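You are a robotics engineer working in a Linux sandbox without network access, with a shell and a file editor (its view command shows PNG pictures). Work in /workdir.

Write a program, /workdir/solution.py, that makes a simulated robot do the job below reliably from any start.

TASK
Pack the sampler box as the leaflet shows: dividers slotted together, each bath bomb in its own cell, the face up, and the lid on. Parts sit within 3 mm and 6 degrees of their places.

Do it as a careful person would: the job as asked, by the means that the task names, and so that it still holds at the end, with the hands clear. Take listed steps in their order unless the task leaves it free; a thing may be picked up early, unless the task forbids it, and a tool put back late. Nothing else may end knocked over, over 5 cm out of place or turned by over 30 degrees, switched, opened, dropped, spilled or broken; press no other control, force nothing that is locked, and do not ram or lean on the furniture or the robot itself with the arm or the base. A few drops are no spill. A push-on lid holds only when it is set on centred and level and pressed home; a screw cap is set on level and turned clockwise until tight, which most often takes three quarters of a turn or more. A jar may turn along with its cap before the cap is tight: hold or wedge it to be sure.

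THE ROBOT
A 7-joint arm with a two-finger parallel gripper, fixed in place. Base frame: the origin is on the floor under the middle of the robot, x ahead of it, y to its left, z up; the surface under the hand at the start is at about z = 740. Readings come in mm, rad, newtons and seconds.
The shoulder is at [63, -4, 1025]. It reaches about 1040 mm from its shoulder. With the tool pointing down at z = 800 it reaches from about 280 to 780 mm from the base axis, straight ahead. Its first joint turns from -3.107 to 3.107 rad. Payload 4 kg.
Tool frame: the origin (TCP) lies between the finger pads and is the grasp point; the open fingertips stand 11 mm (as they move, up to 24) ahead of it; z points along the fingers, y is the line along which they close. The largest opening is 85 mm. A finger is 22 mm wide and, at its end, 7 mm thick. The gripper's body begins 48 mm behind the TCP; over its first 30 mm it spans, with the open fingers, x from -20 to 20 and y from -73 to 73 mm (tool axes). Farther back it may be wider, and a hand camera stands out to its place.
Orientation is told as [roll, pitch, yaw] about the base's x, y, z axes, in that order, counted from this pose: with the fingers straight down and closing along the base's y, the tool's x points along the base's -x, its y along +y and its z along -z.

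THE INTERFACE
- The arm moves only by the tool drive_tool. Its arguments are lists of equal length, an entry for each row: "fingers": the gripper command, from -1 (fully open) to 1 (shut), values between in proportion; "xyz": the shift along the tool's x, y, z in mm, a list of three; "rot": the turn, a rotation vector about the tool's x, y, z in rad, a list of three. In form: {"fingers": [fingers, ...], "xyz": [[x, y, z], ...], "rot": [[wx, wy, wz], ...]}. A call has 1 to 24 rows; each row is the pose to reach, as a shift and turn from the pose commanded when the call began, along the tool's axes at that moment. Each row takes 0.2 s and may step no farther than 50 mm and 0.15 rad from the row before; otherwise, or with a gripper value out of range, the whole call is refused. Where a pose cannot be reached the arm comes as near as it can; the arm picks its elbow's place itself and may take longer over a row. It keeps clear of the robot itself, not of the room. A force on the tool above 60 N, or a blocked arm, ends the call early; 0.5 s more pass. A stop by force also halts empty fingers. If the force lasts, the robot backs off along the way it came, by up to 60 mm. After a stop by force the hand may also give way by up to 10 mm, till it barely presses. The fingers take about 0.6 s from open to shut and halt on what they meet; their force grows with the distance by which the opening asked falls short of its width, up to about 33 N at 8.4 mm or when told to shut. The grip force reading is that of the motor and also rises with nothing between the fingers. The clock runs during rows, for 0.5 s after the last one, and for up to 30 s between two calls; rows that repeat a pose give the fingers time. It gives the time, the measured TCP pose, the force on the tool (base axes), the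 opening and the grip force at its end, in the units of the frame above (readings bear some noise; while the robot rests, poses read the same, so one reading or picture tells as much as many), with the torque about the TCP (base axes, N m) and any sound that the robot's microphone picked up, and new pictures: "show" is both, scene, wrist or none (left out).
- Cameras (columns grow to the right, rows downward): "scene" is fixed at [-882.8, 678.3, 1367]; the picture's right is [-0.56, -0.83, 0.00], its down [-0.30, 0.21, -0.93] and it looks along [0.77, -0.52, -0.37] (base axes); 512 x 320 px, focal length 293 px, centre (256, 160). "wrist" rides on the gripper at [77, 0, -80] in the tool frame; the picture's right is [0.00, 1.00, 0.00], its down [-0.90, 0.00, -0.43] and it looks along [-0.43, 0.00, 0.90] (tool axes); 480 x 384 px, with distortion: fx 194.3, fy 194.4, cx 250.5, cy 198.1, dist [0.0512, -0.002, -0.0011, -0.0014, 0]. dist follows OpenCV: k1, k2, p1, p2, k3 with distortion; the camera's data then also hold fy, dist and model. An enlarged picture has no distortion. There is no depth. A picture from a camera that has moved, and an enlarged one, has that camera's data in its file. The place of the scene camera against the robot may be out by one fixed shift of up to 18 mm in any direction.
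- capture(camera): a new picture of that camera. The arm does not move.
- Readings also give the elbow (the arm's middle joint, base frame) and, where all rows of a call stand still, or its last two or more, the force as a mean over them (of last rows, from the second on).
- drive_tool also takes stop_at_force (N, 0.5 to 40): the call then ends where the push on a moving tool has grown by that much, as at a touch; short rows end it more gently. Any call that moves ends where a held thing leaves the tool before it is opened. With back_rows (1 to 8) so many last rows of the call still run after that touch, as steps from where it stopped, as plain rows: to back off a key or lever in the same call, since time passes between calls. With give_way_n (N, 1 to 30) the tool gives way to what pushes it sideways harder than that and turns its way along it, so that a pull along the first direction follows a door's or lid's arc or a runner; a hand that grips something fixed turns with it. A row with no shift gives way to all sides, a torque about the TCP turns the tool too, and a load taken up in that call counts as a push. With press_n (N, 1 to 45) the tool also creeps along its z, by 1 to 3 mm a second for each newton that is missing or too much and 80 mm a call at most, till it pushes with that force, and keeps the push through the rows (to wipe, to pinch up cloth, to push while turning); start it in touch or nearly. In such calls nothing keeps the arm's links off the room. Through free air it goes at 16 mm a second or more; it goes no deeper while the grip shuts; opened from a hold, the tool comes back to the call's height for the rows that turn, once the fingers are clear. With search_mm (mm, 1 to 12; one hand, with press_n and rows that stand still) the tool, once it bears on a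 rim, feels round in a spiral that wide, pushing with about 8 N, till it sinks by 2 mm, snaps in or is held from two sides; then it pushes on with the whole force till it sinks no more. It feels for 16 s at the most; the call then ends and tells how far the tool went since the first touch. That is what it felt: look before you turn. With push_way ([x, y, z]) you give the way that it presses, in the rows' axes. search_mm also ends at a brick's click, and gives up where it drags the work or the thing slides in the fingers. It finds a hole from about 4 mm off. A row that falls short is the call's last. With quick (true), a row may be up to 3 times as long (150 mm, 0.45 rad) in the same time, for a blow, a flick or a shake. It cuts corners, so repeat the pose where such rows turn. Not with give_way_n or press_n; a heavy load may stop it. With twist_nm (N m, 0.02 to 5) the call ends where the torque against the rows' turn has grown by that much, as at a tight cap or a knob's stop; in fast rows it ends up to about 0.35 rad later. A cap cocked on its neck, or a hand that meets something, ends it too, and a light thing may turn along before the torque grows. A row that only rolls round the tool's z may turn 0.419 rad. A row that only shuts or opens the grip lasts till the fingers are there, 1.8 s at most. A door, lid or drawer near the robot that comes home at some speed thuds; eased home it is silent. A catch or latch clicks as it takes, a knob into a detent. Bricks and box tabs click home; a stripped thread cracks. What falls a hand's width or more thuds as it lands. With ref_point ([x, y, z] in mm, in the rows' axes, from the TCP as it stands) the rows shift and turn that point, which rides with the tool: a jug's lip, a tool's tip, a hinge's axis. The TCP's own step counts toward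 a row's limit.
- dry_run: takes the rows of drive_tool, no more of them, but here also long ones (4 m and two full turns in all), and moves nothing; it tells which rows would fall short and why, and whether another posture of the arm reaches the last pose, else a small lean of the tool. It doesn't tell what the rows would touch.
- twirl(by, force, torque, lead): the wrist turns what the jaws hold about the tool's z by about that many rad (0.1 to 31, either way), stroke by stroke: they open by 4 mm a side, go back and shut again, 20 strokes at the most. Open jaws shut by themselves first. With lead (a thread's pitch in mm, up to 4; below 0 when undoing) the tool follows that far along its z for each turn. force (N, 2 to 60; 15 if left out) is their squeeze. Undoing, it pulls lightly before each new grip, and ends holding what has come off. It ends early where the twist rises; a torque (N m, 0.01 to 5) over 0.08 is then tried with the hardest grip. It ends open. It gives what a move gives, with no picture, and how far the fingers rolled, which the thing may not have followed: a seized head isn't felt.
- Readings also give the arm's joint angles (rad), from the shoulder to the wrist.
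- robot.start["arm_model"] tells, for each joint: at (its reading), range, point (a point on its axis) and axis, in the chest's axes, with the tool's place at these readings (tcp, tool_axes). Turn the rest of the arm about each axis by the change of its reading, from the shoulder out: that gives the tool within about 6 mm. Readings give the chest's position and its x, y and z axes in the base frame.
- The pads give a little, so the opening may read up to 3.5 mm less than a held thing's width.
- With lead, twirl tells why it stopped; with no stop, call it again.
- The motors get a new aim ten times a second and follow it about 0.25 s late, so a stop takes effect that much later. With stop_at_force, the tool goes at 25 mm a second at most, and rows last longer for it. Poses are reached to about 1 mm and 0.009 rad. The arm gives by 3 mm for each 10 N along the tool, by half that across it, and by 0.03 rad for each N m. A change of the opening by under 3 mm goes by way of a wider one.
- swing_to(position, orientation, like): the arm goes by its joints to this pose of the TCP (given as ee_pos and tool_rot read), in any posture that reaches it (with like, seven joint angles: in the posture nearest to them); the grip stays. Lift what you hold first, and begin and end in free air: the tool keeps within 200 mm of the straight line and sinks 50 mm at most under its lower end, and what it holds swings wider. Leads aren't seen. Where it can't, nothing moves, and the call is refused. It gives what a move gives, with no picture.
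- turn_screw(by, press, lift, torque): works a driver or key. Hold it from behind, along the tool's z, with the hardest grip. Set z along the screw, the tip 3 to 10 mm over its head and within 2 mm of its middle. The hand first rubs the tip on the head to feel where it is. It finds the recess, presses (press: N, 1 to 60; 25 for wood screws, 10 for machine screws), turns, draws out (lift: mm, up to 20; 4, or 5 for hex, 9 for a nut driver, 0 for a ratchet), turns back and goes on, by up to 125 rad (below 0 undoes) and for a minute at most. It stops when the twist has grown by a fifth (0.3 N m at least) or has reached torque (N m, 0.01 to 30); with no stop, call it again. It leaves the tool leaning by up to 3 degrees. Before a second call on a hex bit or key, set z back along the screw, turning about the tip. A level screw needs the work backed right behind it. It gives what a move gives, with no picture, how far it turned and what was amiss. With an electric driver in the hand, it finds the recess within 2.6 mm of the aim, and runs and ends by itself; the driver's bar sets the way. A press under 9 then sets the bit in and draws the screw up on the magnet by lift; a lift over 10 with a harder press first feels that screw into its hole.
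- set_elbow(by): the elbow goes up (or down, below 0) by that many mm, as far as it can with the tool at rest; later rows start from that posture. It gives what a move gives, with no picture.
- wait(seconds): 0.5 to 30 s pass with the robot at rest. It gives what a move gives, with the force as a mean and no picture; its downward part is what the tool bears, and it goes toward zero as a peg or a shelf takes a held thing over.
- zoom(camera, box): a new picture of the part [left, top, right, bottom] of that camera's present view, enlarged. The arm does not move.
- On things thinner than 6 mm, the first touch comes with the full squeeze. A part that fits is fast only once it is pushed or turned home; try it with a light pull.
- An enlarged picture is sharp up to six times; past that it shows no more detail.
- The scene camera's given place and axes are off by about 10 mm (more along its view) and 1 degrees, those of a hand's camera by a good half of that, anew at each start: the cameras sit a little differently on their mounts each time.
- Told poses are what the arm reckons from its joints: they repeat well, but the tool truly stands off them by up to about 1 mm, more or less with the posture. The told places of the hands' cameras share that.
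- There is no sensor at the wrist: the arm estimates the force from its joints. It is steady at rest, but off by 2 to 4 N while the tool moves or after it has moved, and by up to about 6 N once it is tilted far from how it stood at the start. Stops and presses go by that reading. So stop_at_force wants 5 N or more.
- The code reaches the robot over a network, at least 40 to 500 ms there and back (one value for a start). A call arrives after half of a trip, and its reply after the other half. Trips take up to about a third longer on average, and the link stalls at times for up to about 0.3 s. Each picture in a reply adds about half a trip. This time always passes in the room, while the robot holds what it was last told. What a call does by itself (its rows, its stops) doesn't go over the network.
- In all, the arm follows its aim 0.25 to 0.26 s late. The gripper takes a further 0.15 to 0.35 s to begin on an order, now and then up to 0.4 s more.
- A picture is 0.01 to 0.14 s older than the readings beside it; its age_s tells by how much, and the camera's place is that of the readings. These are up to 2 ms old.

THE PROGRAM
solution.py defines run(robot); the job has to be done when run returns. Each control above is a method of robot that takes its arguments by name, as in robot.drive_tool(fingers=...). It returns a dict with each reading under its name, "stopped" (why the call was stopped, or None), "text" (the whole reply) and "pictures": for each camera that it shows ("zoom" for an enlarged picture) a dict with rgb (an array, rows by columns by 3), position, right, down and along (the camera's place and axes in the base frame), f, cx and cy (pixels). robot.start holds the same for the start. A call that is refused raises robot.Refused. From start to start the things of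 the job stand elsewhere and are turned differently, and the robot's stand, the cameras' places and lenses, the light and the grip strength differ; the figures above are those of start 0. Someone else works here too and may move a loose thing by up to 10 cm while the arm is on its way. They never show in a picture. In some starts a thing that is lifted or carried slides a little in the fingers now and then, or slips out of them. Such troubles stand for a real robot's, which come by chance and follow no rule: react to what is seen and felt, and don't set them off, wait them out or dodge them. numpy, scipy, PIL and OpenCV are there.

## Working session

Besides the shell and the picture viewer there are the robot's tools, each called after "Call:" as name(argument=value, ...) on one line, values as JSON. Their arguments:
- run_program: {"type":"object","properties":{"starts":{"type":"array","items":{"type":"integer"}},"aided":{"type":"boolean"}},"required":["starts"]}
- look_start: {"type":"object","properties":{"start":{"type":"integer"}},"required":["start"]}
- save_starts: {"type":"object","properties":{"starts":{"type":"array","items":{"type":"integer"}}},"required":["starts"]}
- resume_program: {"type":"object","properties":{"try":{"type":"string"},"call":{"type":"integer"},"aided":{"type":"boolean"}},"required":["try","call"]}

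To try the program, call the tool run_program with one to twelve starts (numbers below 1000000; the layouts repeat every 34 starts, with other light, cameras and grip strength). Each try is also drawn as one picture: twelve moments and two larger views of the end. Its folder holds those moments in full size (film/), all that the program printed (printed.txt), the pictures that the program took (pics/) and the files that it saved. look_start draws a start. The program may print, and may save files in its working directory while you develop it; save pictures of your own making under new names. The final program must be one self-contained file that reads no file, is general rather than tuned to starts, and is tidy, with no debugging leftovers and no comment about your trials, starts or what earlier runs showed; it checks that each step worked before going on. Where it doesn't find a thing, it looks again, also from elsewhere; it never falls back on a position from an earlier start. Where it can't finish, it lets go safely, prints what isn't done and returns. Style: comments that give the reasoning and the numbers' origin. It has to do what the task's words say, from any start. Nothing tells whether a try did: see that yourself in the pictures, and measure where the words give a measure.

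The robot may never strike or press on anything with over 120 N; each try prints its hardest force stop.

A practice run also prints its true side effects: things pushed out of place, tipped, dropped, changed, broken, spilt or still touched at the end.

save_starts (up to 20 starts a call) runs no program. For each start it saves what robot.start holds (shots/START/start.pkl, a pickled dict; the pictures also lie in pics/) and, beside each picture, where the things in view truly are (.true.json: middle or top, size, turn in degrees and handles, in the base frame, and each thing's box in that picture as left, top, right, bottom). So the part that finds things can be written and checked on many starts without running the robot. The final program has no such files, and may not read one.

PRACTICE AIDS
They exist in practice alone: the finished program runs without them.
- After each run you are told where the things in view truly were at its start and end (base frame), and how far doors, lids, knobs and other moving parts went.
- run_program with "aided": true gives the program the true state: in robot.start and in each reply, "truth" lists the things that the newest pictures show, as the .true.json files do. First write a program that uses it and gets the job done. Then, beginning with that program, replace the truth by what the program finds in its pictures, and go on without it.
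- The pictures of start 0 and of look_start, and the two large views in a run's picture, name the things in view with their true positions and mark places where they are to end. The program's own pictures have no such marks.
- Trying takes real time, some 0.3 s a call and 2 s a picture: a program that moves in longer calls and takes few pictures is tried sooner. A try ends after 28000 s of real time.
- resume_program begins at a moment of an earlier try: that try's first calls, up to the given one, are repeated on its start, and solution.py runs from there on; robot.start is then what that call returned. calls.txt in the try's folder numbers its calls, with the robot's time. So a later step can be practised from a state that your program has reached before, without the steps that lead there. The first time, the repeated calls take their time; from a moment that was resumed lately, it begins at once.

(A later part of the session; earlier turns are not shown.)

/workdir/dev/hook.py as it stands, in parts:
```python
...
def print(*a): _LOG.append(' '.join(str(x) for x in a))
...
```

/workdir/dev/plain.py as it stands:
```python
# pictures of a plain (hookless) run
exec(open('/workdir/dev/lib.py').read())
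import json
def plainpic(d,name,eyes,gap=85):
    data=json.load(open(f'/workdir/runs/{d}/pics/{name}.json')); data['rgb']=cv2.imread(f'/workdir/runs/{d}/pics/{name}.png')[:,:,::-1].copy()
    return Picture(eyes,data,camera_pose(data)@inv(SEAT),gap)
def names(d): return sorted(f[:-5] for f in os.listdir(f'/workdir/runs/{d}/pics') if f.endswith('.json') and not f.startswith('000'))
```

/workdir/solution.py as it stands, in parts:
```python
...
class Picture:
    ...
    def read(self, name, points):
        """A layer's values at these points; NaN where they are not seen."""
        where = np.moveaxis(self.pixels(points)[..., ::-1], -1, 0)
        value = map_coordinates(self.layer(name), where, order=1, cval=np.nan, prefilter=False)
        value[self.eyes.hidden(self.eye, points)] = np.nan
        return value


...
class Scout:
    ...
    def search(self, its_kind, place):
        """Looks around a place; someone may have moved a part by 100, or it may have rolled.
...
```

Call:
run_program(starts=[151,160,161,162,163,164,165,166,167,168,169,170])

```text
start 151: the program ran to its end; ended at 688 s after 358 calls; force stops 0; side effects: none; picture: runs/062_start151/film.png
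truly, at the start (base frame, mm): sampler box middle [548.0, 265.0, 763.0], turned 45.0 degrees; card divider middle [679.0, -92.0, 758.0], turned -42.0 degrees; card divider middle [701.0, -67.0, 758.0], turned -42.0 degrees; card divider middle [723.0, -42.0, 758.0], turned -42.0 degrees; mini bath bomb middle [432.0, 138.0, 758.0], turned -41.0 degrees; mini bath bomb middle [198.0, 448.0, 759.0], turned -65.0 degrees; mini bath bomb middle [364.0, 431.0, 762.0], turned 6.0 degrees; mini bath bomb middle [392.0, 193.0, 758.0], turned -29.0 degrees; mini face bath bomb middle [494.0, 622.0, 751.0], turned 22.0 degrees; mini bath bomb middle [392.0, 529.0, 762.0], turned -109.0 degrees; mini bath bomb middle [226.0, 328.0, 759.0], turned -128.0 degrees; mini bath bomb middle [235.0, 543.0, 758.0], turned -172.0 degrees; mini bath bomb middle [486.0, 411.0, 762.0], turned 120.0 degrees; sampler lid middle [826.0, 74.0, 765.0], turned -42.0 degrees; bath bomb pan middle [367.0, 416.0, 745.0], turned -45.0 degrees; red air hose middle [276.0, 701.0, 751.0]
truly, at the end (base frame, mm): sampler box middle [545.0, 267.0, 763.0], turned 43.0 degrees; sampler lid middle [546.0, 267.0, 789.0], turned -47.0 degrees; bath bomb pan middle [367.0, 416.0, 745.0], turned -45.0 degrees; sampler leaflet middle [762.0, 469.0, 873.0], turned -49.0 degrees; divider pan middle [777.0, 18.0, 747.0], turned -42.0 degrees
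lid: it slipped out of the fingers
The box is packed.

start 160: the program ran to its end; ended at 841 s after 375 calls; force stops 0; side effects: none; picture: runs/062_start160/film.png
truly, at the start (base frame, mm): sampler box middle [600.0, 216.0, 763.0], turned -59.0 degrees; card divider middle [674.0, -84.0, 758.0], turned -46.0 degrees; card divider middle [698.0, -62.0, 758.0], turned -46.0 degrees; card divider middle [722.0, -39.0, 758.0], turned -46.0 degrees; card divider middle [746.0, -16.0, 758.0], turned -46.0 degrees; mini bath bomb middle [479.0, 120.0, 758.0], turned -163.0 degrees; mini bath bomb middle [225.0, 547.0, 758.0], turned 87.0 degrees; mini bath bomb middle [434.0, 365.0, 762.0], turned -7.0 degrees; mini bath bomb middle [523.0, 38.0, 758.0], turned -69.0 degrees; mini face bath bomb middle [366.0, 555.0, 755.0], turned 33.0 degrees; mini bath bomb middle [383.0, 410.0, 762.0], turned -160.0 degrees; mini bath bomb middle [202.0, 402.0, 762.0], turned -158.0 degrees; mini bath bomb middle [131.0, 481.0, 758.0], turned 29.0 degrees; mini bath bomb middle [459.0, 579.0, 758.0], turned -147.0 degrees; sampler lid middle [835.0, 69.0, 765.0], turned -46.0 degrees; divider pan middle [780.0, 17.0, 747.0], turned -46.0 degrees
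truly, at the end (base frame, mm): sampler box middle [598.0, 217.0, 763.0], turned -57.0 degrees; sampler lid middle [599.0, 218.0, 789.0], turned -57.0 degrees; bath bomb pan middle [367.0, 418.0, 745.0], turned -45.0 degrees; sampler leaflet middle [799.0, 421.0, 873.0], turned -48.0 degrees; divider pan middle [781.0, 18.0, 747.0], turned -46.0 degrees
green bath bomb: it slipped out of the fingers
The box is packed.

start 161: the program ran to its end; ended at 742 s after 425 calls; force stops 0; side effects: none; picture: runs/062_start161/film.png
truly, at the start (base frame, mm): sampler box middle [634.0, 336.0, 763.0], turned 126.0 degrees; card divider middle [658.0, 4.0, 758.0], turned -44.0 degrees; card divider middle [681.0, 28.0, 758.0], turned -44.0 degrees; card divider middle [704.0, 52.0, 758.0], turned -44.0 degrees; card divider middle [727.0, 75.0, 758.0], turned -44.0 degrees; mini bath bomb middle [389.0, 506.0, 762.0], turned -41.0 degrees; mini bath bomb middle [274.0, 351.0, 759.0], turned -24.0 degrees; mini bath bomb middle [359.0, 385.0, 762.0], turned -101.0 degrees; mini bath bomb middle [537.0, 129.0, 758.0], turned -63.0 degrees; mini face bath bomb middle [435.0, 462.0, 755.0], turned -40.0 degrees; mini bath bomb middle [186.0, 607.0, 758.0], turned -20.0 degrees; mini bath bomb middle [509.0, 519.0, 762.0], turned 44.0 degrees; mini bath bomb middle [582.0, 659.0, 758.0], turned -117.0 degrees; mini bath bomb middle [298.0, 528.0, 762.0], turned -33.0 degrees; sampler lid middle [813.0, 163.0, 765.0], turned -44.0 degrees; divider pan middle [761.0, 110.0, 747.0], turned -44.0 degrees
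truly, at the end (base frame, mm): sampler box middle [547.0, 328.0, 763.0], turned 127.0 degrees; sampler lid middle [548.0, 329.0, 789.0], turned -53.0 degrees; bath bomb pan middle [367.0, 487.0, 745.0], turned -45.0 degrees; sampler leaflet middle [836.0, 473.0, 873.0], turned -42.0 degrees; divider pan middle [762.0, 111.0, 747.0], turned -44.0 degrees
getting the bearings: the box is not where it was seen
blue bath bomb: it slipped out of the fingers
blue bath bomb: it slipped out of the fingers
blue bath bomb: it slipped out of the fingers
The box is packed.

start 162: the program ran to its end; ended at 572 s after 342 calls; force stops 0; side effects: none; picture: runs/062_start162/film.png
truly, at the start (base frame, mm): sampler box middle [680.0, 272.0, 763.0], turned -23.0 degrees; card divider middle [733.0, -66.0, 758.0], turned -45.0 degrees; card divider middle [757.0, -42.0, 758.0], turned -45.0 degrees; card divider middle [780.0, -19.0, 758.0], turned -45.0 degrees; card divider middle [803.0, 4.0, 758.0], turned -45.0 degrees; mini bath bomb middle [582.0, 98.0, 758.0], turned 90.0 degrees; mini bath bomb middle [497.0, 185.0, 758.0], turned -163.0 degrees; mini bath bomb middle [390.0, 220.0, 758.0], turned 41.0 degrees; mini bath bomb middle [268.0, 519.0, 758.0], turned -29.0 degrees; mini face bath bomb middle [364.0, 436.0, 755.0], turned 151.0 degrees; mini bath bomb middle [569.0, 515.0, 759.0], turned 19.0 degrees; mini bath bomb middle [307.0, 375.0, 762.0], turned -119.0 degrees; mini bath bomb middle [517.0, 457.0, 762.0], turned 169.0 degrees; mini bath bomb middle [578.0, 414.0, 762.0], turned -69.0 degrees; sampler lid middle [890.0, 91.0, 765.0], turned -45.0 degrees; bath bomb pan middle [438.0, 416.0, 745.0], turned -45.0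 degrees
truly, at the end (base frame, mm): sampler box middle [678.0, 277.0, 763.0], turned -24.0 degrees; sampler lid middle [678.0, 277.0, 789.0], turned -25.0 degrees; bath bomb pan middle [438.0, 416.0, 745.0], turned -45.0 degrees; sampler leaflet middle [852.0, 448.0, 873.0], turned -44.0 degrees; divider pan middle [836.0, 37.0, 747.0], turned -45.0 degrees
The box is packed.

start 163: the program ran to its end; ended at 792 s after 425 calls; force stops 0; side effects: none; picture: runs/062_start163/film.png
truly, at the start (base frame, mm): sampler box middle [643.0, 242.0, 763.0], turned 134.0 degrees; card divider middle [677.0, -91.0, 758.0], turned -46.0 degrees; card divider middle [700.0, -68.0, 758.0], turned -46.0 degrees; card divider middle [724.0, -45.0, 758.0], turned -46.0 degrees; card divider middle [747.0, -22.0, 758.0], turned -46.0 degrees; mini bath bomb middle [505.0, 169.0, 758.0], turned 68.0 degrees; mini bath bomb middle [330.0, 187.0, 758.0], turned 40.0 degrees; mini bath bomb middle [385.0, 578.0, 762.0], turned -63.0 degrees; mini bath bomb middle [257.0, 397.0, 762.0], turned -98.0 degrees; mini face bath bomb middle [166.0, 473.0, 751.0], turned -159.0 degrees; mini bath bomb middle [500.0, 558.0, 758.0], turned 24.0 degrees; mini bath bomb middle [464.0, 109.0, 758.0], turned 23.0 degrees; mini bath bomb middle [361.0, 404.0, 762.0], turned 82.0 degrees; mini bath bomb middle [422.0, 187.0, 758.0], turned 93.0 degrees; sampler lid middle [835.0, 64.0, 765.0], turned -46.0 degrees; bath bomb pan middle [367.0, 416.0, 745.0], turned -45.0 degrees
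truly, at the end (base frame, mm): sampler box middle [640.0, 242.0, 763.0], turned 133.0 degrees; sampler lid middle [641.0, 242.0, 789.0], turned -47.0 degrees; sampler leaflet middle [812.0, 402.0, 873.0], turned -44.0 degrees; bath bomb pan middle [367.0, 416.0, 745.0], turned -45.0 degrees; divider pan middle [782.0, 11.0, 747.0], turned -46.0 degrees
teal divider: it slipped out of the fingers
teal divider: it has fallen over where the hand finds no room
gold divider: it does not go in
The box is packed.

start 164: the program ran to its end; ended at 643 s after 334 calls; force stops 0; side effects: none; picture: runs/062_start164/film.png
truly, at the start (base frame, mm): sampler box middle [517.0, 267.0, 763.0], turned 114.0 degrees; card divider middle [627.0, -30.0, 758.0], turned -45.0 degrees; card divider middle [651.0, -7.0, 758.0], turned -45.0 degrees; card divider middle [674.0, 16.0, 758.0], turned -45.0 degrees; card divider middle [697.0, 40.0, 758.0], turned -45.0 degrees; mini bath bomb middle [393.0, 417.0, 762.0], turned -70.0 degrees; mini bath bomb middle [360.0, 521.0, 762.0], turned 123.0 degrees; mini bath bomb middle [494.0, 468.0, 762.0], turned -45.0 degrees; mini bath bomb middle [233.0, 490.0, 762.0], turned -120.0 degrees; mini face bath bomb middle [450.0, 614.0, 751.0], turned 27.0 degrees; mini bath bomb middle [142.0, 512.0, 758.0], turned 102.0 degrees; mini bath bomb middle [291.0, 414.0, 762.0], turned 140.0 degrees; mini bath bomb middle [190.0, 609.0, 758.0], turned -130.0 degrees; mini bath bomb middle [632.0, 372.0, 758.0], turned -27.0 degrees; sampler lid middle [784.0, 127.0, 765.0], turned -45.0 degrees; bath bomb pan middle [332.0, 452.0, 745.0], turned -45.0 degrees
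truly, at the end (base frame, mm): sampler box middle [522.0, 264.0, 763.0], turned 113.0 degrees; sampler lid middle [523.0, 264.0, 789.0], turned 23.0 degrees; divider pan middle [731.0, 73.0, 747.0], turned -45.0 degrees; bath bomb pan middle [332.0, 452.0, 745.0], turned -45.0 degrees; sampler leaflet middle [762.0, 470.0, 873.0], turned -39.0 degrees
The box is packed.

start 165: the program ran to its end; ended at 656 s after 387 calls; force stops 0; side effects: none; picture: runs/062_start165/film.png
truly, at the start (base frame, mm): sampler box middle [604.0, 309.0, 763.0], turned 121.0 degrees; card divider middle [663.0, 5.0, 758.0], turned -45.0 degrees; card divider middle [686.0, 28.0, 758.0], turned -45.0 degrees; card divider middle [709.0, 52.0, 758.0], turned -45.0 degrees; card divider middle [733.0, 75.0, 758.0], turned -45.0 degrees; mini bath bomb middle [521.0, 178.0, 758.0], turned -60.0 degrees; mini bath bomb middle [197.0, 590.0, 758.0], turned -4.0 degrees; mini bath bomb middle [486.0, 468.0, 762.0], turned 87.0 degrees; mini bath bomb middle [265.0, 467.0, 762.0], turned 54.0 degrees; mini face bath bomb middle [142.0, 512.0, 751.0], turned -144.0 degrees; mini bath bomb middle [503.0, 608.0, 758.0], turned 115.0 degrees; mini bath bomb middle [362.0, 397.0, 762.0], turned -120.0 degrees; mini bath bomb middle [338.0, 503.0, 762.0], turned -120.0 degrees; mini bath bomb middle [429.0, 253.0, 758.0], turned 96.0 degrees; sampler lid middle [820.0, 162.0, 765.0], turned -45.0 degrees; bath bomb pan middle [366.0, 470.0, 745.0], turned -43.0 degrees
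truly, at the end (base frame, mm): sampler box middle [638.0, 359.0, 763.0], turned 121.0 degrees; sampler lid middle [639.0, 359.0, 789.0], turned 31.0 degrees; sampler leaflet middle [793.0, 517.0, 873.0], turned -42.0 degrees; divider pan middle [767.0, 110.0, 747.0], turned -45.0 degrees; bath bomb pan middle [366.0, 470.0, 745.0], turned -43.0 degrees
getting the bearings: the box moved while it was measured
The box is packed.

start 166: the program ran to its end; ended at 586 s after 340 calls; force stops 0; side effects: none; picture: runs/062_start166/film.png
truly, at the start (base frame, mm): sampler box middle [647.0, 289.0, 763.0], turned -134.0 degrees; card divider middle [709.0, -50.0, 758.0], turned -44.0 degrees; card divider middle [732.0, -26.0, 758.0], turned -44.0 degrees; card divider middle [755.0, -3.0, 758.0], turned -44.0 degrees; card divider middle [778.0, 21.0, 758.0], turned -44.0 degrees; mini bath bomb middle [395.0, 437.0, 762.0], turned 103.0 degrees; mini bath bomb middle [227.0, 567.0, 758.0], turned 71.0 degrees; mini bath bomb middle [532.0, 445.0, 762.0], turned -166.0 degrees; mini bath bomb middle [406.0, 208.0, 758.0], turned -36.0 degrees; mini face bath bomb middle [474.0, 403.0, 755.0], turned -83.0 degrees; mini bath bomb middle [176.0, 504.0, 758.0], turned 22.0 degrees; mini bath bomb middle [411.0, 344.0, 762.0], turned 126.0 degrees; mini bath bomb middle [486.0, 258.0, 758.0], turned 17.0 degrees; mini bath bomb middle [480.0, 540.0, 762.0], turned 133.0 degrees; sampler lid middle [864.0, 109.0, 765.0], turned -44.0 degrees
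truly, at the end (base frame, mm): sampler box middle [646.0, 288.0, 763.0], turned -135.0 degrees; sampler lid middle [647.0, 288.0, 789.0], turned -45.0 degrees; sampler leaflet middle [739.0, 488.0, 873.0], turned -44.0 degrees; bath bomb pan middle [402.0, 452.0, 745.0], turned -45.0 degrees; divider pan middle [812.0, 55.0, 747.0], turned -44.0 degrees
The box is packed.

start 167: the program ran to its end; ended at 610 s after 348 calls; force stops 0; side effects: none; picture: runs/062_start167/film.png
truly, at the start (base frame, mm): sampler box middle [605.0, 202.0, 763.0], turned 31.0 degrees; card divider middle [663.0, -145.0, 758.0], turned -44.0 degrees; card divider middle [686.0, -122.0, 758.0], turned -44.0 degrees; card divider middle [709.0, -98.0, 758.0], turned -44.0 degrees; card divider middle [731.0, -74.0, 758.0], turned -44.0 degrees; mini bath bomb middle [477.0, 80.0, 758.0], turned 102.0 degrees; mini bath bomb middle [244.0, 512.0, 758.0], turned -76.0 degrees; mini bath bomb middle [270.0, 202.0, 758.0], turned -28.0 degrees; mini bath bomb middle [379.0, 82.0, 758.0], turned -146.0 degrees; mini face bath bomb middle [412.0, 435.0, 755.0], turned 47.0 degrees; mini bath bomb middle [508.0, 509.0, 758.0], turned -140.0 degrees; mini bath bomb middle [337.0, 247.0, 762.0], turned -41.0 degrees; mini bath bomb middle [299.0, 366.0, 762.0], turned -77.0 degrees; sampler lid middle [816.0, 15.0, 765.0], turned -44.0 degrees; bath bomb pan middle [367.0, 346.0, 745.0], turned -45.0 degrees
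truly, at the end (base frame, mm): sampler box middle [601.0, 211.0, 763.0], turned 31.0 degrees; sampler lid middle [602.0, 211.0, 789.0], turned -59.0 degrees; bath bomb pan middle [367.0, 346.0, 745.0], turned -45.0 degrees; sampler leaflet middle [825.0, 336.0, 873.0], turned -44.0 degrees; divider pan middle [765.0, -39.0, 747.0], turned -44.0 degrees
The box is packed.

start 168: the program ran to its end; ended at 774 s after 384 calls; force stops 0; side effects: none; picture: runs/062_start168/film.png
truly, at the start (base frame, mm): sampler box middle [620.0, 310.0, 763.0], turned -40.0 degrees; card divider middle [684.0, -26.0, 758.0], turned -45.0 degrees; card divider middle [708.0, -3.0, 758.0], turned -45.0 degrees; card divider middle [731.0, 21.0, 758.0], turned -45.0 degrees; card divider middle [754.0, 44.0, 758.0], turned -45.0 degrees; mini bath bomb middle [396.0, 247.0, 758.0], turned -25.0 degrees; mini bath bomb middle [373.0, 376.0, 762.0], turned 146.0 degrees; mini bath bomb middle [447.0, 333.0, 758.0], turned 169.0 degrees; mini bath bomb middle [520.0, 176.0, 758.0], turned -60.0 degrees; mini face bath bomb middle [216.0, 559.0, 751.0], turned -152.0 degrees; mini bath bomb middle [536.0, 421.0, 758.0], turned -25.0 degrees; mini bath bomb middle [332.0, 524.0, 762.0], turned 76.0 degrees; mini bath bomb middle [575.0, 654.0, 758.0], turned 145.0 degrees; mini bath bomb middle [412.0, 441.0, 762.0], turned -68.0 degrees; sampler lid middle [841.0, 131.0, 765.0], turned -45.0 degrees; bath bomb pan middle [367.0, 487.0, 745.0], turned -45.0 degrees
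truly, at the end (base frame, mm): sampler box middle [626.0, 313.0, 763.0], turned -41.0 degrees; sampler lid middle [627.0, 313.0, 789.0], turned -41.0 degrees; bath bomb pan middle [367.0, 487.0, 745.0], turned -45.0 degrees; sampler leaflet middle [817.0, 490.0, 873.0], turned -43.0 degrees; divider pan middle [788.0, 78.0, 747.0], turned -45.0 degrees
pink bath bomb: it slid in the fingers
face bath bomb: the fingers met something on the way to it
purple bath bomb: it does not lie as it was seen
The box is packed.

start 169: the program ran to its end; ended at 623 s after 375 calls; force stops 0; side effects: none; picture: runs/062_start169/film.png
truly, at the start (base frame, mm): sampler box middle [649.0, 308.0, 763.0], turned 131.0 degrees; card divider middle [733.0, 5.0, 758.0], turned -45.0 degrees; card divider middle [757.0, 28.0, 758.0], turned -45.0 degrees; card divider middle [780.0, 52.0, 758.0], turned -45.0 degrees; card divider middle [803.0, 75.0, 758.0], turned -45.0 degrees; mini bath bomb middle [432.0, 376.0, 762.0], turned -22.0 degrees; mini bath bomb middle [487.0, 510.0, 762.0], turned -122.0 degrees; mini bath bomb middle [526.0, 678.0, 758.0], turned -23.0 degrees; mini bath bomb middle [554.0, 199.0, 758.0], turned -58.0 degrees; mini face bath bomb middle [339.0, 611.0, 751.0], turned -151.0 degrees; mini bath bomb middle [549.0, 613.0, 758.0], turned -131.0 degrees; mini bath bomb middle [274.0, 555.0, 758.0], turned -141.0 degrees; mini bath bomb middle [377.0, 466.0, 762.0], turned 0.0 degrees; mini bath bomb middle [494.0, 268.0, 758.0], turned -125.0 degrees; sampler lid middle [890.0, 162.0, 765.0], turned -45.0 degrees; bath bomb pan middle [440.0, 470.0, 745.0], turned -46.0 degrees
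truly, at the end (base frame, mm): sampler box middle [653.0, 308.0, 763.0], turned 130.0 degrees; sampler lid middle [653.0, 308.0, 789.0], turned -50.0 degrees; bath bomb pan middle [440.0, 470.0, 745.0], turned -46.0 degrees; sampler leaflet middle [815.0, 547.0, 873.0], turned -45.0 degrees; divider pan middle [840.0, 111.0, 747.0], turned -45.0 degrees
The box is packed.

start 170: the program ran to its end; ended at 596 s after 347 calls; force stops 0; side effects: none; picture: runs/062_start170/film.png
truly, at the start (base frame, mm): sampler box middle [495.0, 247.0, 763.0], turned -2.0 degrees; card divider middle [584.0, -64.0, 758.0], turned -46.0 degrees; card divider middle [608.0, -41.0, 758.0], turned -46.0 degrees; card divider middle [632.0, -18.0, 758.0], turned -46.0 degrees; card divider middle [655.0, 5.0, 758.0], turned -46.0 degrees; mini bath bomb middle [368.0, 124.0, 758.0], turned 49.0 degrees; sampler lid middle [744.0, 90.0, 765.0], turned -46.0 degrees; divider pan middle [690.0, 38.0, 747.0], turned -46.0 degrees
truly, at the end (base frame, mm): sampler box middle [495.0, 249.0, 763.0], turned -1.0 degrees; sampler lid middle [496.0, 249.0, 789.0], turned -1.0 degrees; bath bomb pan middle [296.0, 416.0, 745.0], turned -45.0 degrees; divider pan middle [690.0, 38.0, 747.0], turned -46.0 degrees; sampler leaflet middle [688.0, 464.0, 873.0], turned -43.0 degrees
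teal divider: it slipped out of the fingers
The box is packed.
```

```bash
cd /workdir && python3 dev/fin.py 062
```

```text
062_start151 rim 0.92 [0.3 2.2 1.3 2.  1.5 0.7 2.2 0.4 0.5] face turn 2
062_start160 rim 0.99 [0.5 0.5 2.8 0.7 1.6 2.1 1.5 1.4 0.6] face turn 2
062_start161 rim 0.99 [1.  0.9 1.7 0.6 0.8 1.1 0.8 0.5 0.7] face turn 1
062_start162 rim 1.00 [1.  2.6 1.8 0.9 0.4 1.7 0.2 0.2 0.8] face turn 4
062_start163 rim 0.99 [2.1 1.7 0.6 2.7 1.7 0.9 1.1 0.7 1.1] face turn -2
062_start164 rim 1.00 [1.2 1.2 1.9 1.5 1.1 1.3 1.  0.4 0.1] face turn 2
062_start165 rim 0.97 [1.2 1.6 1.7 0.5 0.2 0.8 0.3 0.5 1.4] face turn -2
062_start166 rim 0.99 [0.4 0.5 0.8 1.7 2.5 1.3 1.2 0.4 0.2] face turn 1
062_start167 rim 1.00 [1.3 1.  0.6 0.2 2.3 0.9 0.8 1.3 1.1] face turn 0
062_start168 rim 1.00 [1.4 0.9 1.4 1.4 1.2 0.5 1.9 1.7 1.7] face turn 0
062_start169 rim 0.98 [0.3 2.1 1.4 1.6 0.6 1.6 1.  0.5 1.5] face turn -3
062_start170 rim 1.00 [0.2 0.6 1.  2.1 1.4 0.5 0.9 0.4 0.9] face turn 1
```

View /workdir/pics/m.png

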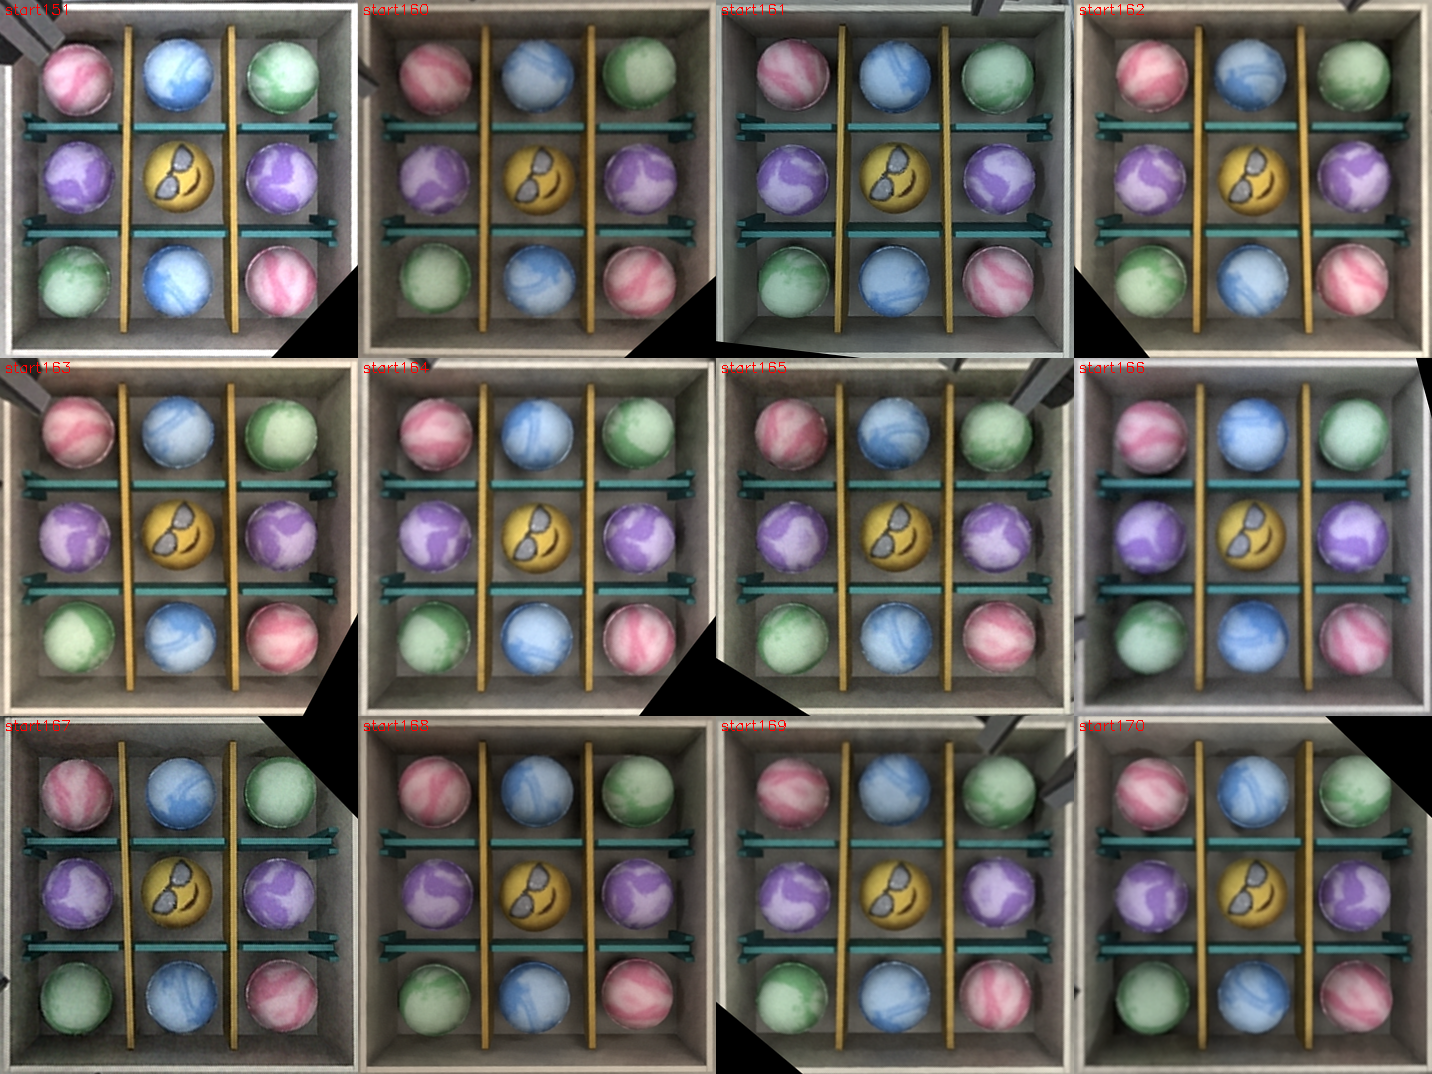

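Call:
run_program(starts=[1001,2048,7777,15013,40404,65537,123456,271828,314159,500009,777001,999983])

```text
start 1001: the program ran to its end; ended at 637 s after 357 calls; force stops 0; side effects: none; picture: runs/063_start1001/film.png
truly, at the start (base frame, mm): sampler box middle [548.0, 265.0, 763.0], turned 45.0 degrees; card divider middle [679.0, -92.0, 758.0], turned -42.0 degrees; card divider middle [701.0, -67.0, 758.0], turned -42.0 degrees; card divider middle [723.0, -42.0, 758.0], turned -42.0 degrees; card divider middle [745.0, -18.0, 758.0], turned -42.0 degrees; mini bath bomb middle [432.0, 138.0, 758.0], turned -41.0 degrees; mini bath bomb middle [198.0, 448.0, 759.0], turned -65.0 degrees; mini bath bomb middle [364.0, 431.0, 762.0], turned 6.0 degrees; mini bath bomb middle [392.0, 193.0, 758.0], turned -29.0 degrees; mini face bath bomb middle [494.0, 622.0, 751.0], turned 22.0 degrees; mini bath bomb middle [392.0, 529.0, 762.0], turned -109.0 degrees; mini bath bomb middle [226.0, 328.0, 759.0], turned -128.0 degrees; mini bath bomb middle [235.0, 543.0, 758.0], turned -172.0 degrees; mini bath bomb middle [486.0, 411.0, 762.0], turned 120.0 degrees; sampler lid middle [826.0, 74.0, 765.0], turned -42.0 degrees; bath bomb pan middle [367.0, 416.0, 745.0], turned -45.0 degrees
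truly, at the end (base frame, mm): sampler box middle [552.0, 266.0, 763.0], turned 45.0 degrees; sampler lid middle [553.0, 266.0, 789.0], turned -45.0 degrees; bath bomb pan middle [367.0, 416.0, 745.0], turned -45.0 degrees; sampler leaflet middle [762.0, 469.0, 873.0], turned -49.0 degrees; divider pan middle [779.0, 21.0, 747.0], turned -42.0 degrees
The box is packed.

start 2048: the program ran to its end; ended at 848 s after 422 calls; force stops 0; side effects: none; picture: runs/063_start2048/film.png
truly, at the start (base frame, mm): sampler box middle [532.0, 376.0, 763.0], turned -37.0 degrees; card divider middle [665.0, 131.0, 758.0], turned -47.0 degrees; mini bath bomb middle [368.0, 278.0, 758.0], turned -125.0 degrees; mini bath bomb middle [236.0, 583.0, 762.0], turned 36.0 degrees; mini bath bomb middle [147.0, 681.0, 758.0], turned 79.0 degrees; mini bath bomb middle [319.0, 500.0, 762.0], turned -144.0 degrees; mini face bath bomb middle [351.0, 642.0, 755.0], turned -131.0 degrees; mini bath bomb middle [383.0, 762.0, 758.0], turned 118.0 degrees; mini bath bomb middle [282.0, 668.0, 762.0], turned -153.0 degrees; mini bath bomb middle [414.0, 565.0, 762.0], turned -125.0 degrees; mini bath bomb middle [481.0, 535.0, 758.0], turned -115.0 degrees; sampler lid middle [754.0, 215.0, 765.0], turned -47.0 degrees; bath bomb pan middle [296.0, 558.0, 745.0], turned -45.0 degrees
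truly, at the end (base frame, mm): sampler box middle [526.0, 379.0, 763.0], turned -33.0 degrees; sampler lid middle [527.0, 380.0, 789.0], turned -33.0 degrees; bath bomb pan middle [296.0, 558.0, 745.0], turned -45.0 degrees; sampler leaflet middle [658.0, 649.0, 873.0], turned -59.0 degrees; divider pan middle [698.0, 162.0, 747.0], turned -46.0 degrees
purple bath bomb: it slipped out of the fingers
The box is packed.

start 7777: the program ran to its end; ended at 688 s after 389 calls; force stops 0; side effects: none; picture: runs/063_start7777/film.png
truly, at the start (base frame, mm): sampler box middle [634.0, 336.0, 763.0], turned 126.0 degrees; card divider middle [658.0, 4.0, 758.0], turned -44.0 degrees; card divider middle [681.0, 28.0, 758.0], turned -44.0 degrees; card divider middle [704.0, 52.0, 758.0], turned -44.0 degrees; card divider middle [727.0, 75.0, 758.0], turned -44.0 degrees; mini bath bomb middle [389.0, 506.0, 762.0], turned -41.0 degrees; mini bath bomb middle [274.0, 351.0, 759.0], turned -24.0 degrees; mini bath bomb middle [359.0, 385.0, 762.0], turned -101.0 degrees; mini bath bomb middle [537.0, 129.0, 758.0], turned -63.0 degrees; mini face bath bomb middle [435.0, 462.0, 755.0], turned -40.0 degrees; mini bath bomb middle [186.0, 607.0, 758.0], turned -20.0 degrees; mini bath bomb middle [509.0, 519.0, 762.0], turned 44.0 degrees; mini bath bomb middle [582.0, 659.0, 758.0], turned -117.0 degrees; mini bath bomb middle [298.0, 528.0, 762.0], turned -33.0 degrees; sampler lid middle [813.0, 163.0, 765.0], turned -44.0 degrees; bath bomb pan middle [367.0, 487.0, 745.0], turned -45.0 degrees
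truly, at the end (base frame, mm): sampler box middle [635.0, 332.0, 763.0], turned 126.0 degrees; sampler lid middle [636.0, 332.0, 789.0], turned -54.0 degrees; bath bomb pan middle [367.0, 487.0, 745.0], turned -45.0 degrees; sampler leaflet middle [836.0, 473.0, 873.0], turned -42.0 degrees; divider pan middle [758.0, 107.0, 747.0], turned -45.0 degrees
gold divider: it does not lie as it was seen
pink bath bomb: it does not lie as it was seen
blue bath bomb: it slipped out of the fingers
The box is packed.

start 15013: the program ran to its end; ended at 645 s after 357 calls; force stops 0; side effects: none; picture: runs/063_start15013/film.png
truly, at the start (base frame, mm): sampler box middle [410.0, 259.0, 763.0], turned -50.0 degrees; card divider middle [616.0, 6.0, 758.0], turned -42.0 degrees; card divider middle [638.0, 31.0, 758.0], turned -42.0 degrees; card divider middle [660.0, 56.0, 758.0], turned -42.0 degrees; card divider middle [682.0, 80.0, 758.0], turned -42.0 degrees; mini bath bomb middle [351.0, 432.0, 762.0], turned -45.0 degrees; mini bath bomb middle [283.0, 325.0, 762.0], turned 132.0 degrees; mini bath bomb middle [113.0, 570.0, 758.0], turned -55.0 degrees; mini bath bomb middle [194.0, 349.0, 758.0], turned -89.0 degrees; mini face bath bomb middle [168.0, 649.0, 751.0], turned -66.0 degrees; mini bath bomb middle [387.0, 559.0, 762.0], turned -152.0 degrees; mini bath bomb middle [475.0, 448.0, 758.0], turned -118.0 degrees; mini bath bomb middle [558.0, 379.0, 761.0], turned 97.0 degrees; mini bath bomb middle [283.0, 410.0, 762.0], turned 40.0 degrees; sampler lid middle [764.0, 172.0, 765.0], turned -42.0 degrees; bath bomb pan middle [296.0, 487.0, 745.0], turned -45.0 degrees
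truly, at the end (base frame, mm): sampler box middle [413.0, 260.0, 763.0], turned -51.0 degrees; sampler lid middle [413.0, 261.0, 789.0], turned -51.0 degrees; bath bomb pan middle [296.0, 487.0, 745.0], turned -45.0 degrees; divider pan middle [717.0, 121.0, 747.0], turned -41.0 degrees; sampler leaflet middle [698.0, 466.0, 873.0], turned 47.0 degrees
The box is packed.

start 40404: the program ran to its end; ended at 688 s after 334 calls; force stops 0; side effects: none; picture: runs/063_start40404/film.png
truly, at the start (base frame, mm): sampler box middle [540.0, 403.0, 763.0], turned 75.0 degrees; card divider middle [637.0, 66.0, 758.0], turned -46.0 degrees; card divider middle [661.0, 89.0, 758.0], turned -46.0 degrees; mini bath bomb middle [293.0, 573.0, 762.0], turned -131.0 degrees; mini bath bomb middle [119.0, 664.0, 758.0], turned 159.0 degrees; mini bath bomb middle [101.0, 524.0, 758.0], turned 83.0 degrees; mini bath bomb middle [353.0, 344.0, 758.0], turned -59.0 degrees; mini bath bomb middle [188.0, 401.0, 758.0], turned 168.0 degrees; mini bath bomb middle [266.0, 470.0, 762.0], turned -165.0 degrees; mini bath bomb middle [213.0, 595.0, 762.0], turned -80.0 degrees; mini bath bomb middle [469.0, 229.0, 758.0], turned 84.0 degrees; sampler lid middle [774.0, 197.0, 765.0], turned -46.0 degrees; bath bomb pan middle [296.0, 558.0, 745.0], turned -45.0 degrees
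truly, at the end (base frame, mm): sampler box middle [536.0, 408.0, 763.0], turned 74.0 degrees; sampler lid middle [537.0, 409.0, 789.0], turned -16.0 degrees; bath bomb pan middle [296.0, 558.0, 745.0], turned -45.0 degrees; sampler leaflet middle [758.0, 531.0, 873.0], turned -41.0 degrees; divider pan middle [720.0, 145.0, 747.0], turned -46.0 degrees
face bath bomb: the fingers missed it
The box is packed.

start 65537: the program ran to its end; ended at 600 s after 338 calls; force stops 0; side effects: none; picture: runs/063_start65537/film.png
truly, at the start (base frame, mm): sampler box middle [410.0, 259.0, 763.0], turned -50.0 degrees; card divider middle [616.0, 6.0, 758.0], turned -42.0 degrees; card divider middle [638.0, 31.0, 758.0], turned -42.0 degrees; card divider middle [660.0, 56.0, 758.0], turned -42.0 degrees; card divider middle [682.0, 80.0, 758.0], turned -42.0 degrees; mini bath bomb middle [351.0, 432.0, 762.0], turned -45.0 degrees; mini bath bomb middle [283.0, 325.0, 762.0], turned 132.0 degrees; mini bath bomb middle [113.0, 570.0, 758.0], turned -55.0 degrees; mini bath bomb middle [194.0, 349.0, 758.0], turned -89.0 degrees; mini face bath bomb middle [168.0, 649.0, 751.0], turned -66.0 degrees; mini bath bomb middle [387.0, 559.0, 762.0], turned -152.0 degrees; mini bath bomb middle [475.0, 448.0, 758.0], turned -118.0 degrees; mini bath bomb middle [558.0, 379.0, 761.0], turned 97.0 degrees; mini bath bomb middle [283.0, 410.0, 762.0], turned 40.0 degrees; sampler lid middle [764.0, 172.0, 765.0], turned -42.0 degrees; divider pan middle [714.0, 116.0, 747.0], turned -42.0 degrees
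truly, at the end (base frame, mm): sampler box middle [408.0, 255.0, 763.0], turned -52.0 degrees; sampler lid middle [409.0, 255.0, 789.0], turned -52.0 degrees; bath bomb pan middle [296.0, 487.0, 745.0], turned -45.0 degrees; sampler leaflet middle [698.0, 466.0, 873.0], turned 47.0 degrees; divider pan middle [714.0, 117.0, 747.0], turned -41.0 degrees
blue bath bomb: it does not lie as it was seen
The box is packed.

start 123456: the program ran to its end; ended at 633 s after 373 calls; force stops 0; side effects: none; picture: runs/063_start123456/film.png
truly, at the start (base frame, mm): sampler box middle [588.0, 300.0, 763.0], turned 140.0 degrees; card divider middle [617.0, -35.0, 758.0], turned -47.0 degrees; card divider middle [641.0, -12.0, 758.0], turned -47.0 degrees; card divider middle [665.0, 10.0, 758.0], turned -47.0 degrees; card divider middle [689.0, 33.0, 758.0], turned -47.0 degrees; mini bath bomb middle [389.0, 185.0, 758.0], turned -133.0 degrees; mini bath bomb middle [547.0, 594.0, 758.0], turned 156.0 degrees; mini bath bomb middle [454.0, 477.0, 762.0], turned -131.0 degrees; mini bath bomb middle [452.0, 151.0, 758.0], turned -150.0 degrees; mini face bath bomb middle [264.0, 525.0, 755.0], turned -104.0 degrees; mini bath bomb middle [108.0, 441.0, 758.0], turned -101.0 degrees; mini bath bomb middle [346.0, 463.0, 762.0], turned 64.0 degrees; mini bath bomb middle [397.0, 404.0, 762.0], turned -157.0 degrees; mini bath bomb middle [360.0, 256.0, 758.0], turned 64.0 degrees; sampler lid middle [778.0, 117.0, 765.0], turned -47.0 degrees; bath bomb pan middle [332.0, 452.0, 745.0], turned -45.0 degrees
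truly, at the end (base frame, mm): sampler box middle [586.0, 299.0, 763.0], turned 139.0 degrees; sampler lid middle [587.0, 299.0, 789.0], turned -41.0 degrees; bath bomb pan middle [332.0, 452.0, 745.0], turned -45.0 degrees; sampler leaflet middle [818.0, 419.0, 873.0], turned -48.0 degrees; divider pan middle [725.0, 67.0, 747.0], turned -46.0 degrees
pink bath bomb: it slipped out of the fingers
The box is packed.

start 271828: the program ran to its end; ended at 619 s after 350 calls; force stops 0; side effects: none; picture: runs/063_start271828/film.png
truly, at the start (base frame, mm): sampler box middle [620.0, 310.0, 763.0], turned -40.0 degrees; card divider middle [684.0, -26.0, 758.0], turned -45.0 degrees; card divider middle [708.0, -3.0, 758.0], turned -45.0 degrees; card divider middle [731.0, 21.0, 758.0], turned -45.0 degrees; card divider middle [754.0, 44.0, 758.0], turned -45.0 degrees; mini bath bomb middle [396.0, 247.0, 758.0], turned -25.0 degrees; mini bath bomb middle [373.0, 376.0, 762.0], turned 146.0 degrees; mini bath bomb middle [447.0, 333.0, 758.0], turned 169.0 degrees; mini bath bomb middle [520.0, 176.0, 758.0], turned -60.0 degrees; mini face bath bomb middle [216.0, 559.0, 751.0], turned -152.0 degrees; mini bath bomb middle [536.0, 421.0, 758.0], turned -25.0 degrees; mini bath bomb middle [332.0, 524.0, 762.0], turned 76.0 degrees; mini bath bomb middle [575.0, 654.0, 758.0], turned 145.0 degrees; mini bath bomb middle [412.0, 441.0, 762.0], turned -68.0 degrees; sampler lid middle [841.0, 131.0, 765.0], turned -45.0 degrees; bath bomb pan middle [367.0, 487.0, 745.0], turned -45.0 degrees
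truly, at the end (base frame, mm): sampler box middle [621.0, 310.0, 763.0], turned -40.0 degrees; sampler lid middle [622.0, 311.0, 789.0], turned -40.0 degrees; bath bomb pan middle [367.0, 487.0, 745.0], turned -45.0 degrees; sampler leaflet middle [817.0, 490.0, 873.0], turned -43.0 degrees; divider pan middle [788.0, 78.0, 747.0], turned -45.0 degrees
face bath bomb: the fingers met something on the way to it
The box is packed.

start 314159: the program ran to its end; ended at 652 s after 327 calls; force stops 0; side effects: none; picture: runs/063_start314159/film.png
truly, at the start (base frame, mm): sampler box middle [649.0, 308.0, 763.0], turned 131.0 degrees; card divider middle [733.0, 5.0, 758.0], turned -45.0 degrees; card divider middle [757.0, 28.0, 758.0], turned -45.0 degrees; card divider middle [780.0, 52.0, 758.0], turned -45.0 degrees; card divider middle [803.0, 75.0, 758.0], turned -45.0 degrees; mini bath bomb middle [432.0, 376.0, 762.0], turned -22.0 degrees; mini bath bomb middle [487.0, 510.0, 762.0], turned -122.0 degrees; mini bath bomb middle [526.0, 678.0, 758.0], turned -23.0 degrees; mini bath bomb middle [554.0, 199.0, 758.0], turned -58.0 degrees; mini face bath bomb middle [339.0, 611.0, 751.0], turned -151.0 degrees; mini bath bomb middle [549.0, 613.0, 758.0], turned -131.0 degrees; mini bath bomb middle [274.0, 555.0, 758.0], turned -141.0 degrees; mini bath bomb middle [377.0, 466.0, 762.0], turned 0.0 degrees; mini bath bomb middle [494.0, 268.0, 758.0], turned -125.0 degrees; sampler lid middle [890.0, 162.0, 765.0], turned -45.0 degrees; bath bomb pan middle [440.0, 470.0, 745.0], turned -46.0 degrees
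truly, at the end (base frame, mm): sampler box middle [644.0, 307.0, 763.0], turned 133.0 degrees; sampler lid middle [644.0, 308.0, 789.0], turned -46.0 degrees; bath bomb pan middle [440.0, 470.0, 745.0], turned -46.0 degrees; sampler leaflet middle [815.0, 547.0, 873.0], turned -45.0 degrees; divider pan middle [836.0, 108.0, 747.0], turned -45.0 degrees
blue bath bomb: it does not lie as it was seen
The box is packed.

start 500009: the program ran to its end; ended at 623 s after 333 calls; force stops 0; side effects: none; picture: runs/063_start500009/film.png
truly, at the start (base frame, mm): sampler box middle [438.0, 228.0, 763.0], turned 46.0 degrees; card divider middle [614.0, -31.0, 758.0], turned -40.0 degrees; card divider middle [635.0, -6.0, 758.0], turned -40.0 degrees; card divider middle [656.0, 19.0, 758.0], turned -40.0 degrees; card divider middle [677.0, 45.0, 758.0], turned -40.0 degrees; mini bath bomb middle [470.0, 404.0, 758.0], turned 98.0 degrees; mini bath bomb middle [486.0, 631.0, 758.0], turned -14.0 degrees; mini bath bomb middle [541.0, 440.0, 758.0], turned 144.0 degrees; mini bath bomb middle [301.0, 272.0, 758.0], turned 143.0 degrees; mini face bath bomb middle [179.0, 365.0, 751.0], turned -13.0 degrees; mini bath bomb middle [165.0, 641.0, 758.0], turned 24.0 degrees; mini bath bomb middle [80.0, 590.0, 758.0], turned -113.0 degrees; mini bath bomb middle [591.0, 395.0, 758.0], turned 52.0 degrees; mini bath bomb middle [243.0, 409.0, 762.0], turned 144.0 degrees; sampler lid middle [755.0, 140.0, 765.0], turned -40.0 degrees; bath bomb pan middle [296.0, 487.0, 745.0], turned -45.0 degrees
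truly, at the end (base frame, mm): sampler box middle [440.0, 226.0, 763.0], turned 46.0 degrees; sampler lid middle [441.0, 227.0, 789.0], turned -43.0 degrees; bath bomb pan middle [296.0, 487.0, 745.0], turned -45.0 degrees; divider pan middle [707.0, 82.0, 747.0], turned -40.0 degrees
pink bath bomb: it slid in the fingers
The box is packed.

start 777001: the program ran to its end; ended at 619 s after 361 calls; force stops 0; side effects: none; picture: runs/063_start777001/film.png
truly, at the start (base frame, mm): sampler box middle [649.0, 308.0, 763.0], turned 131.0 degrees; card divider middle [733.0, 5.0, 758.0], turned -45.0 degrees; card divider middle [757.0, 28.0, 758.0], turned -45.0 degrees; card divider middle [780.0, 52.0, 758.0], turned -45.0 degrees; card divider middle [803.0, 75.0, 758.0], turned -45.0 degrees; mini bath bomb middle [432.0, 376.0, 762.0], turned -22.0 degrees; mini bath bomb middle [487.0, 510.0, 762.0], turned -122.0 degrees; mini bath bomb middle [526.0, 678.0, 758.0], turned -23.0 degrees; mini bath bomb middle [554.0, 199.0, 758.0], turned -58.0 degrees; mini face bath bomb middle [339.0, 611.0, 751.0], turned -151.0 degrees; mini bath bomb middle [549.0, 613.0, 758.0], turned -131.0 degrees; mini bath bomb middle [274.0, 555.0, 758.0], turned -141.0 degrees; mini bath bomb middle [377.0, 466.0, 762.0], turned 0.0 degrees; mini bath bomb middle [494.0, 268.0, 758.0], turned -125.0 degrees; sampler lid middle [890.0, 162.0, 765.0], turned -45.0 degrees; bath bomb pan middle [440.0, 470.0, 745.0], turned -46.0 degrees
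truly, at the end (base frame, mm): sampler box middle [652.0, 317.0, 763.0], turned 133.0 degrees; sampler lid middle [652.0, 318.0, 789.0], turned -47.0 degrees; bath bomb pan middle [440.0, 470.0, 745.0], turned -46.0 degrees; sampler leaflet middle [815.0, 547.0, 873.0], turned -45.0 degrees; divider pan middle [840.0, 112.0, 747.0], turned -45.0 degrees
teal divider: it slipped out of the fingers
The box is packed.

start 999983: the program ran to its end; ended at 705 s after 380 calls; force stops 0; side effects: none; picture: runs/063_start999983/film.png
truly, at the start (base frame, mm): sampler box middle [478.0, 304.0, 763.0], turned 45.0 degrees; card divider middle [643.0, 88.0, 758.0], turned -59.0 degrees; card divider middle [672.0, 105.0, 758.0], turned -59.0 degrees; card divider middle [700.0, 122.0, 758.0], turned -59.0 degrees; mini bath bomb middle [580.0, 405.0, 761.0], turned -161.0 degrees; mini bath bomb middle [318.0, 387.0, 762.0], turned 96.0 degrees; mini bath bomb middle [243.0, 451.0, 762.0], turned -133.0 degrees; mini face bath bomb middle [420.0, 520.0, 755.0], turned -124.0 degrees; mini bath bomb middle [105.0, 544.0, 758.0], turned 149.0 degrees; mini bath bomb middle [233.0, 359.0, 758.0], turned -137.0 degrees; mini bath bomb middle [301.0, 486.0, 762.0], turned -173.0 degrees; mini bath bomb middle [546.0, 462.0, 761.0], turned -146.0 degrees; sampler lid middle [806.0, 185.0, 765.0], turned -59.0 degrees; bath bomb pan middle [332.0, 523.0, 745.0], turned -45.0 degrees
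truly, at the end (base frame, mm): sampler box middle [483.0, 302.0, 763.0], turned 44.0 degrees; sampler lid middle [483.0, 303.0, 789.0], turned -45.0 degrees; bath bomb pan middle [332.0, 523.0, 745.0], turned -45.0 degrees; divider pan middle [741.0, 146.0, 747.0], turned -59.0 degrees; sampler leaflet middle [713.0, 525.0, 873.0], turned 45.0 degrees
gold divider: the hand finds no room for it
The box is packed.
```

```bash
cd /workdir && python3 dev/fin.py 063; cmp solution.py plain_v9.py && echo same; grep -n "open(\|pickle\|truth\|import os\|print(" solution.py; python3 - <<'E'
import ast,re
src=open('/workdir/solution.py').read(); t=ast.parse(src)
defs=[n.name for n in ast.walk(t) if isinstance(n,(ast.FunctionDef,ast.ClassDef))]
defs+=[x.id for n in t.body if isinstance(n,ast.Assign) for g in n.targets for x in ast.walk(g) if isinstance(x,ast.Name)]
defs+=[a.asname or a.name for n in t.body if isinstance(n,(ast.Import,ast.ImportFrom)) for a in n.names]
print('unused:',[d for d in defs if len(re.findall(r'\b'+d+r'\b',src))<2])
print([l for l in src.splitlines() if re.search(r'(?i)\b(trial|debug|earlier run|start \d|todo|seed)',l)])
E
grep -c "slipped out" runs/06[23]_*/printed.txt | grep -v ":0"; cat runs/06[23]_*/printed.txt | sort | uniq -c | sort -rn
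```

```text
063_start1001 rim 0.99 [1.7 0.9 1.  1.6 0.8 1.3 1.  1.9 0.7] face turn -1
063_start123456 rim 1.00 [0.4 1.6 1.9 1.3 0.3 1.8 0.6 1.1 0.9] face turn 3
063_start15013 rim 0.96 [1.8 0.6 2.  1.7 1.6 1.6 1.1 1.  0.9] face turn 3
063_start2048 rim 1.00 [1.4 1.4 2.1 3.  0.8 1.2 1.  0.6 1.8] face turn 1
063_start271828 rim 1.00 [2.  1.  1.6 1.  0.4 2.4 0.1 1.7 0.2] face turn 3
063_start314159 rim 1.00 [1.7 1.  2.9 0.8 2.8 0.9 1.2 0.3 1. ] face turn -3
063_start40404 rim 0.96 [1.3 0.9 1.5 0.7 1.8 0.9 1.1 0.6 0.7] face turn 0
063_start500009 rim 1.00 [1.4 1.7 1.3 1.  1.4 1.1 1.2 0.3 0.2] face turn 4
063_start65537 rim 0.99 [0.5 1.1 0.4 0.4 0.9 0.9 1.1 0.5 1.3] face turn 1
063_start777001 rim 1.00 [1.1 1.9 3.1 0.4 1.  0.4 0.6 0.2 0.9] face turn 0
063_start7777 rim 0.99 [0.5 2.3 3.1 0.6 1.9 1.6 0.4 0.9 1.5] face turn 3
063_start999983 rim 1.00 [3.  1.6 2.2 0.9 3.  0.4 1.1 0.5 1.5] face turn 1
same
1972:                print(f'{name}: {trouble}')
1976:                    print(f'{name}: {further}')
2006:                print(f'letting go: {trouble}')
2010:        print('Not done: ' + ', '.join(missing) if missing else 'The box is packed.')
2018:        print('Not done: nothing is packed.')
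unused: ['run']
[]
runs/062_start151/printed.txt:1
runs/062_start160/printed.txt:1
runs/062_start161/printed.txt:3
runs/062_start163/printed.txt:1
runs/062_start170/printed.txt:1
runs/063_start123456/printed.txt:1
runs/063_start2048/printed.txt:1
runs/063_start777001/printed.txt:1
runs/063_start7777/printed.txt:1
     24 The box is packed.
      4 blue bath bomb: it slipped out of the fingers
      3 teal divider: it slipped out of the fingers
      2 pink bath bomb: it slid in the fingers
      2 face bath bomb: the fingers met something on the way to it
      2 blue bath bomb: it does not lie as it was seen
      1 teal divider: it has fallen over where the hand finds no room
      1 purple bath bomb: it slipped out of the fingers
      1 purple bath bomb: it does not lie as it was seen
      1 pink bath bomb: it slipped out of the fingers
      1 pink bath bomb: it does not lie as it was seen
      1 lid: it slipped out of the fingers
      1 green bath bomb: it slipped out of the fingers
      1 gold divider: the hand finds no room for it
      1 gold divider: it does not lie as it was seen
      1 gold divider: it does not go in
      1 getting the bearings: the box moved while it was measured
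      1 getting the bearings: the box is not where it was seen
      1 face bath bomb: the fingers missed it
```

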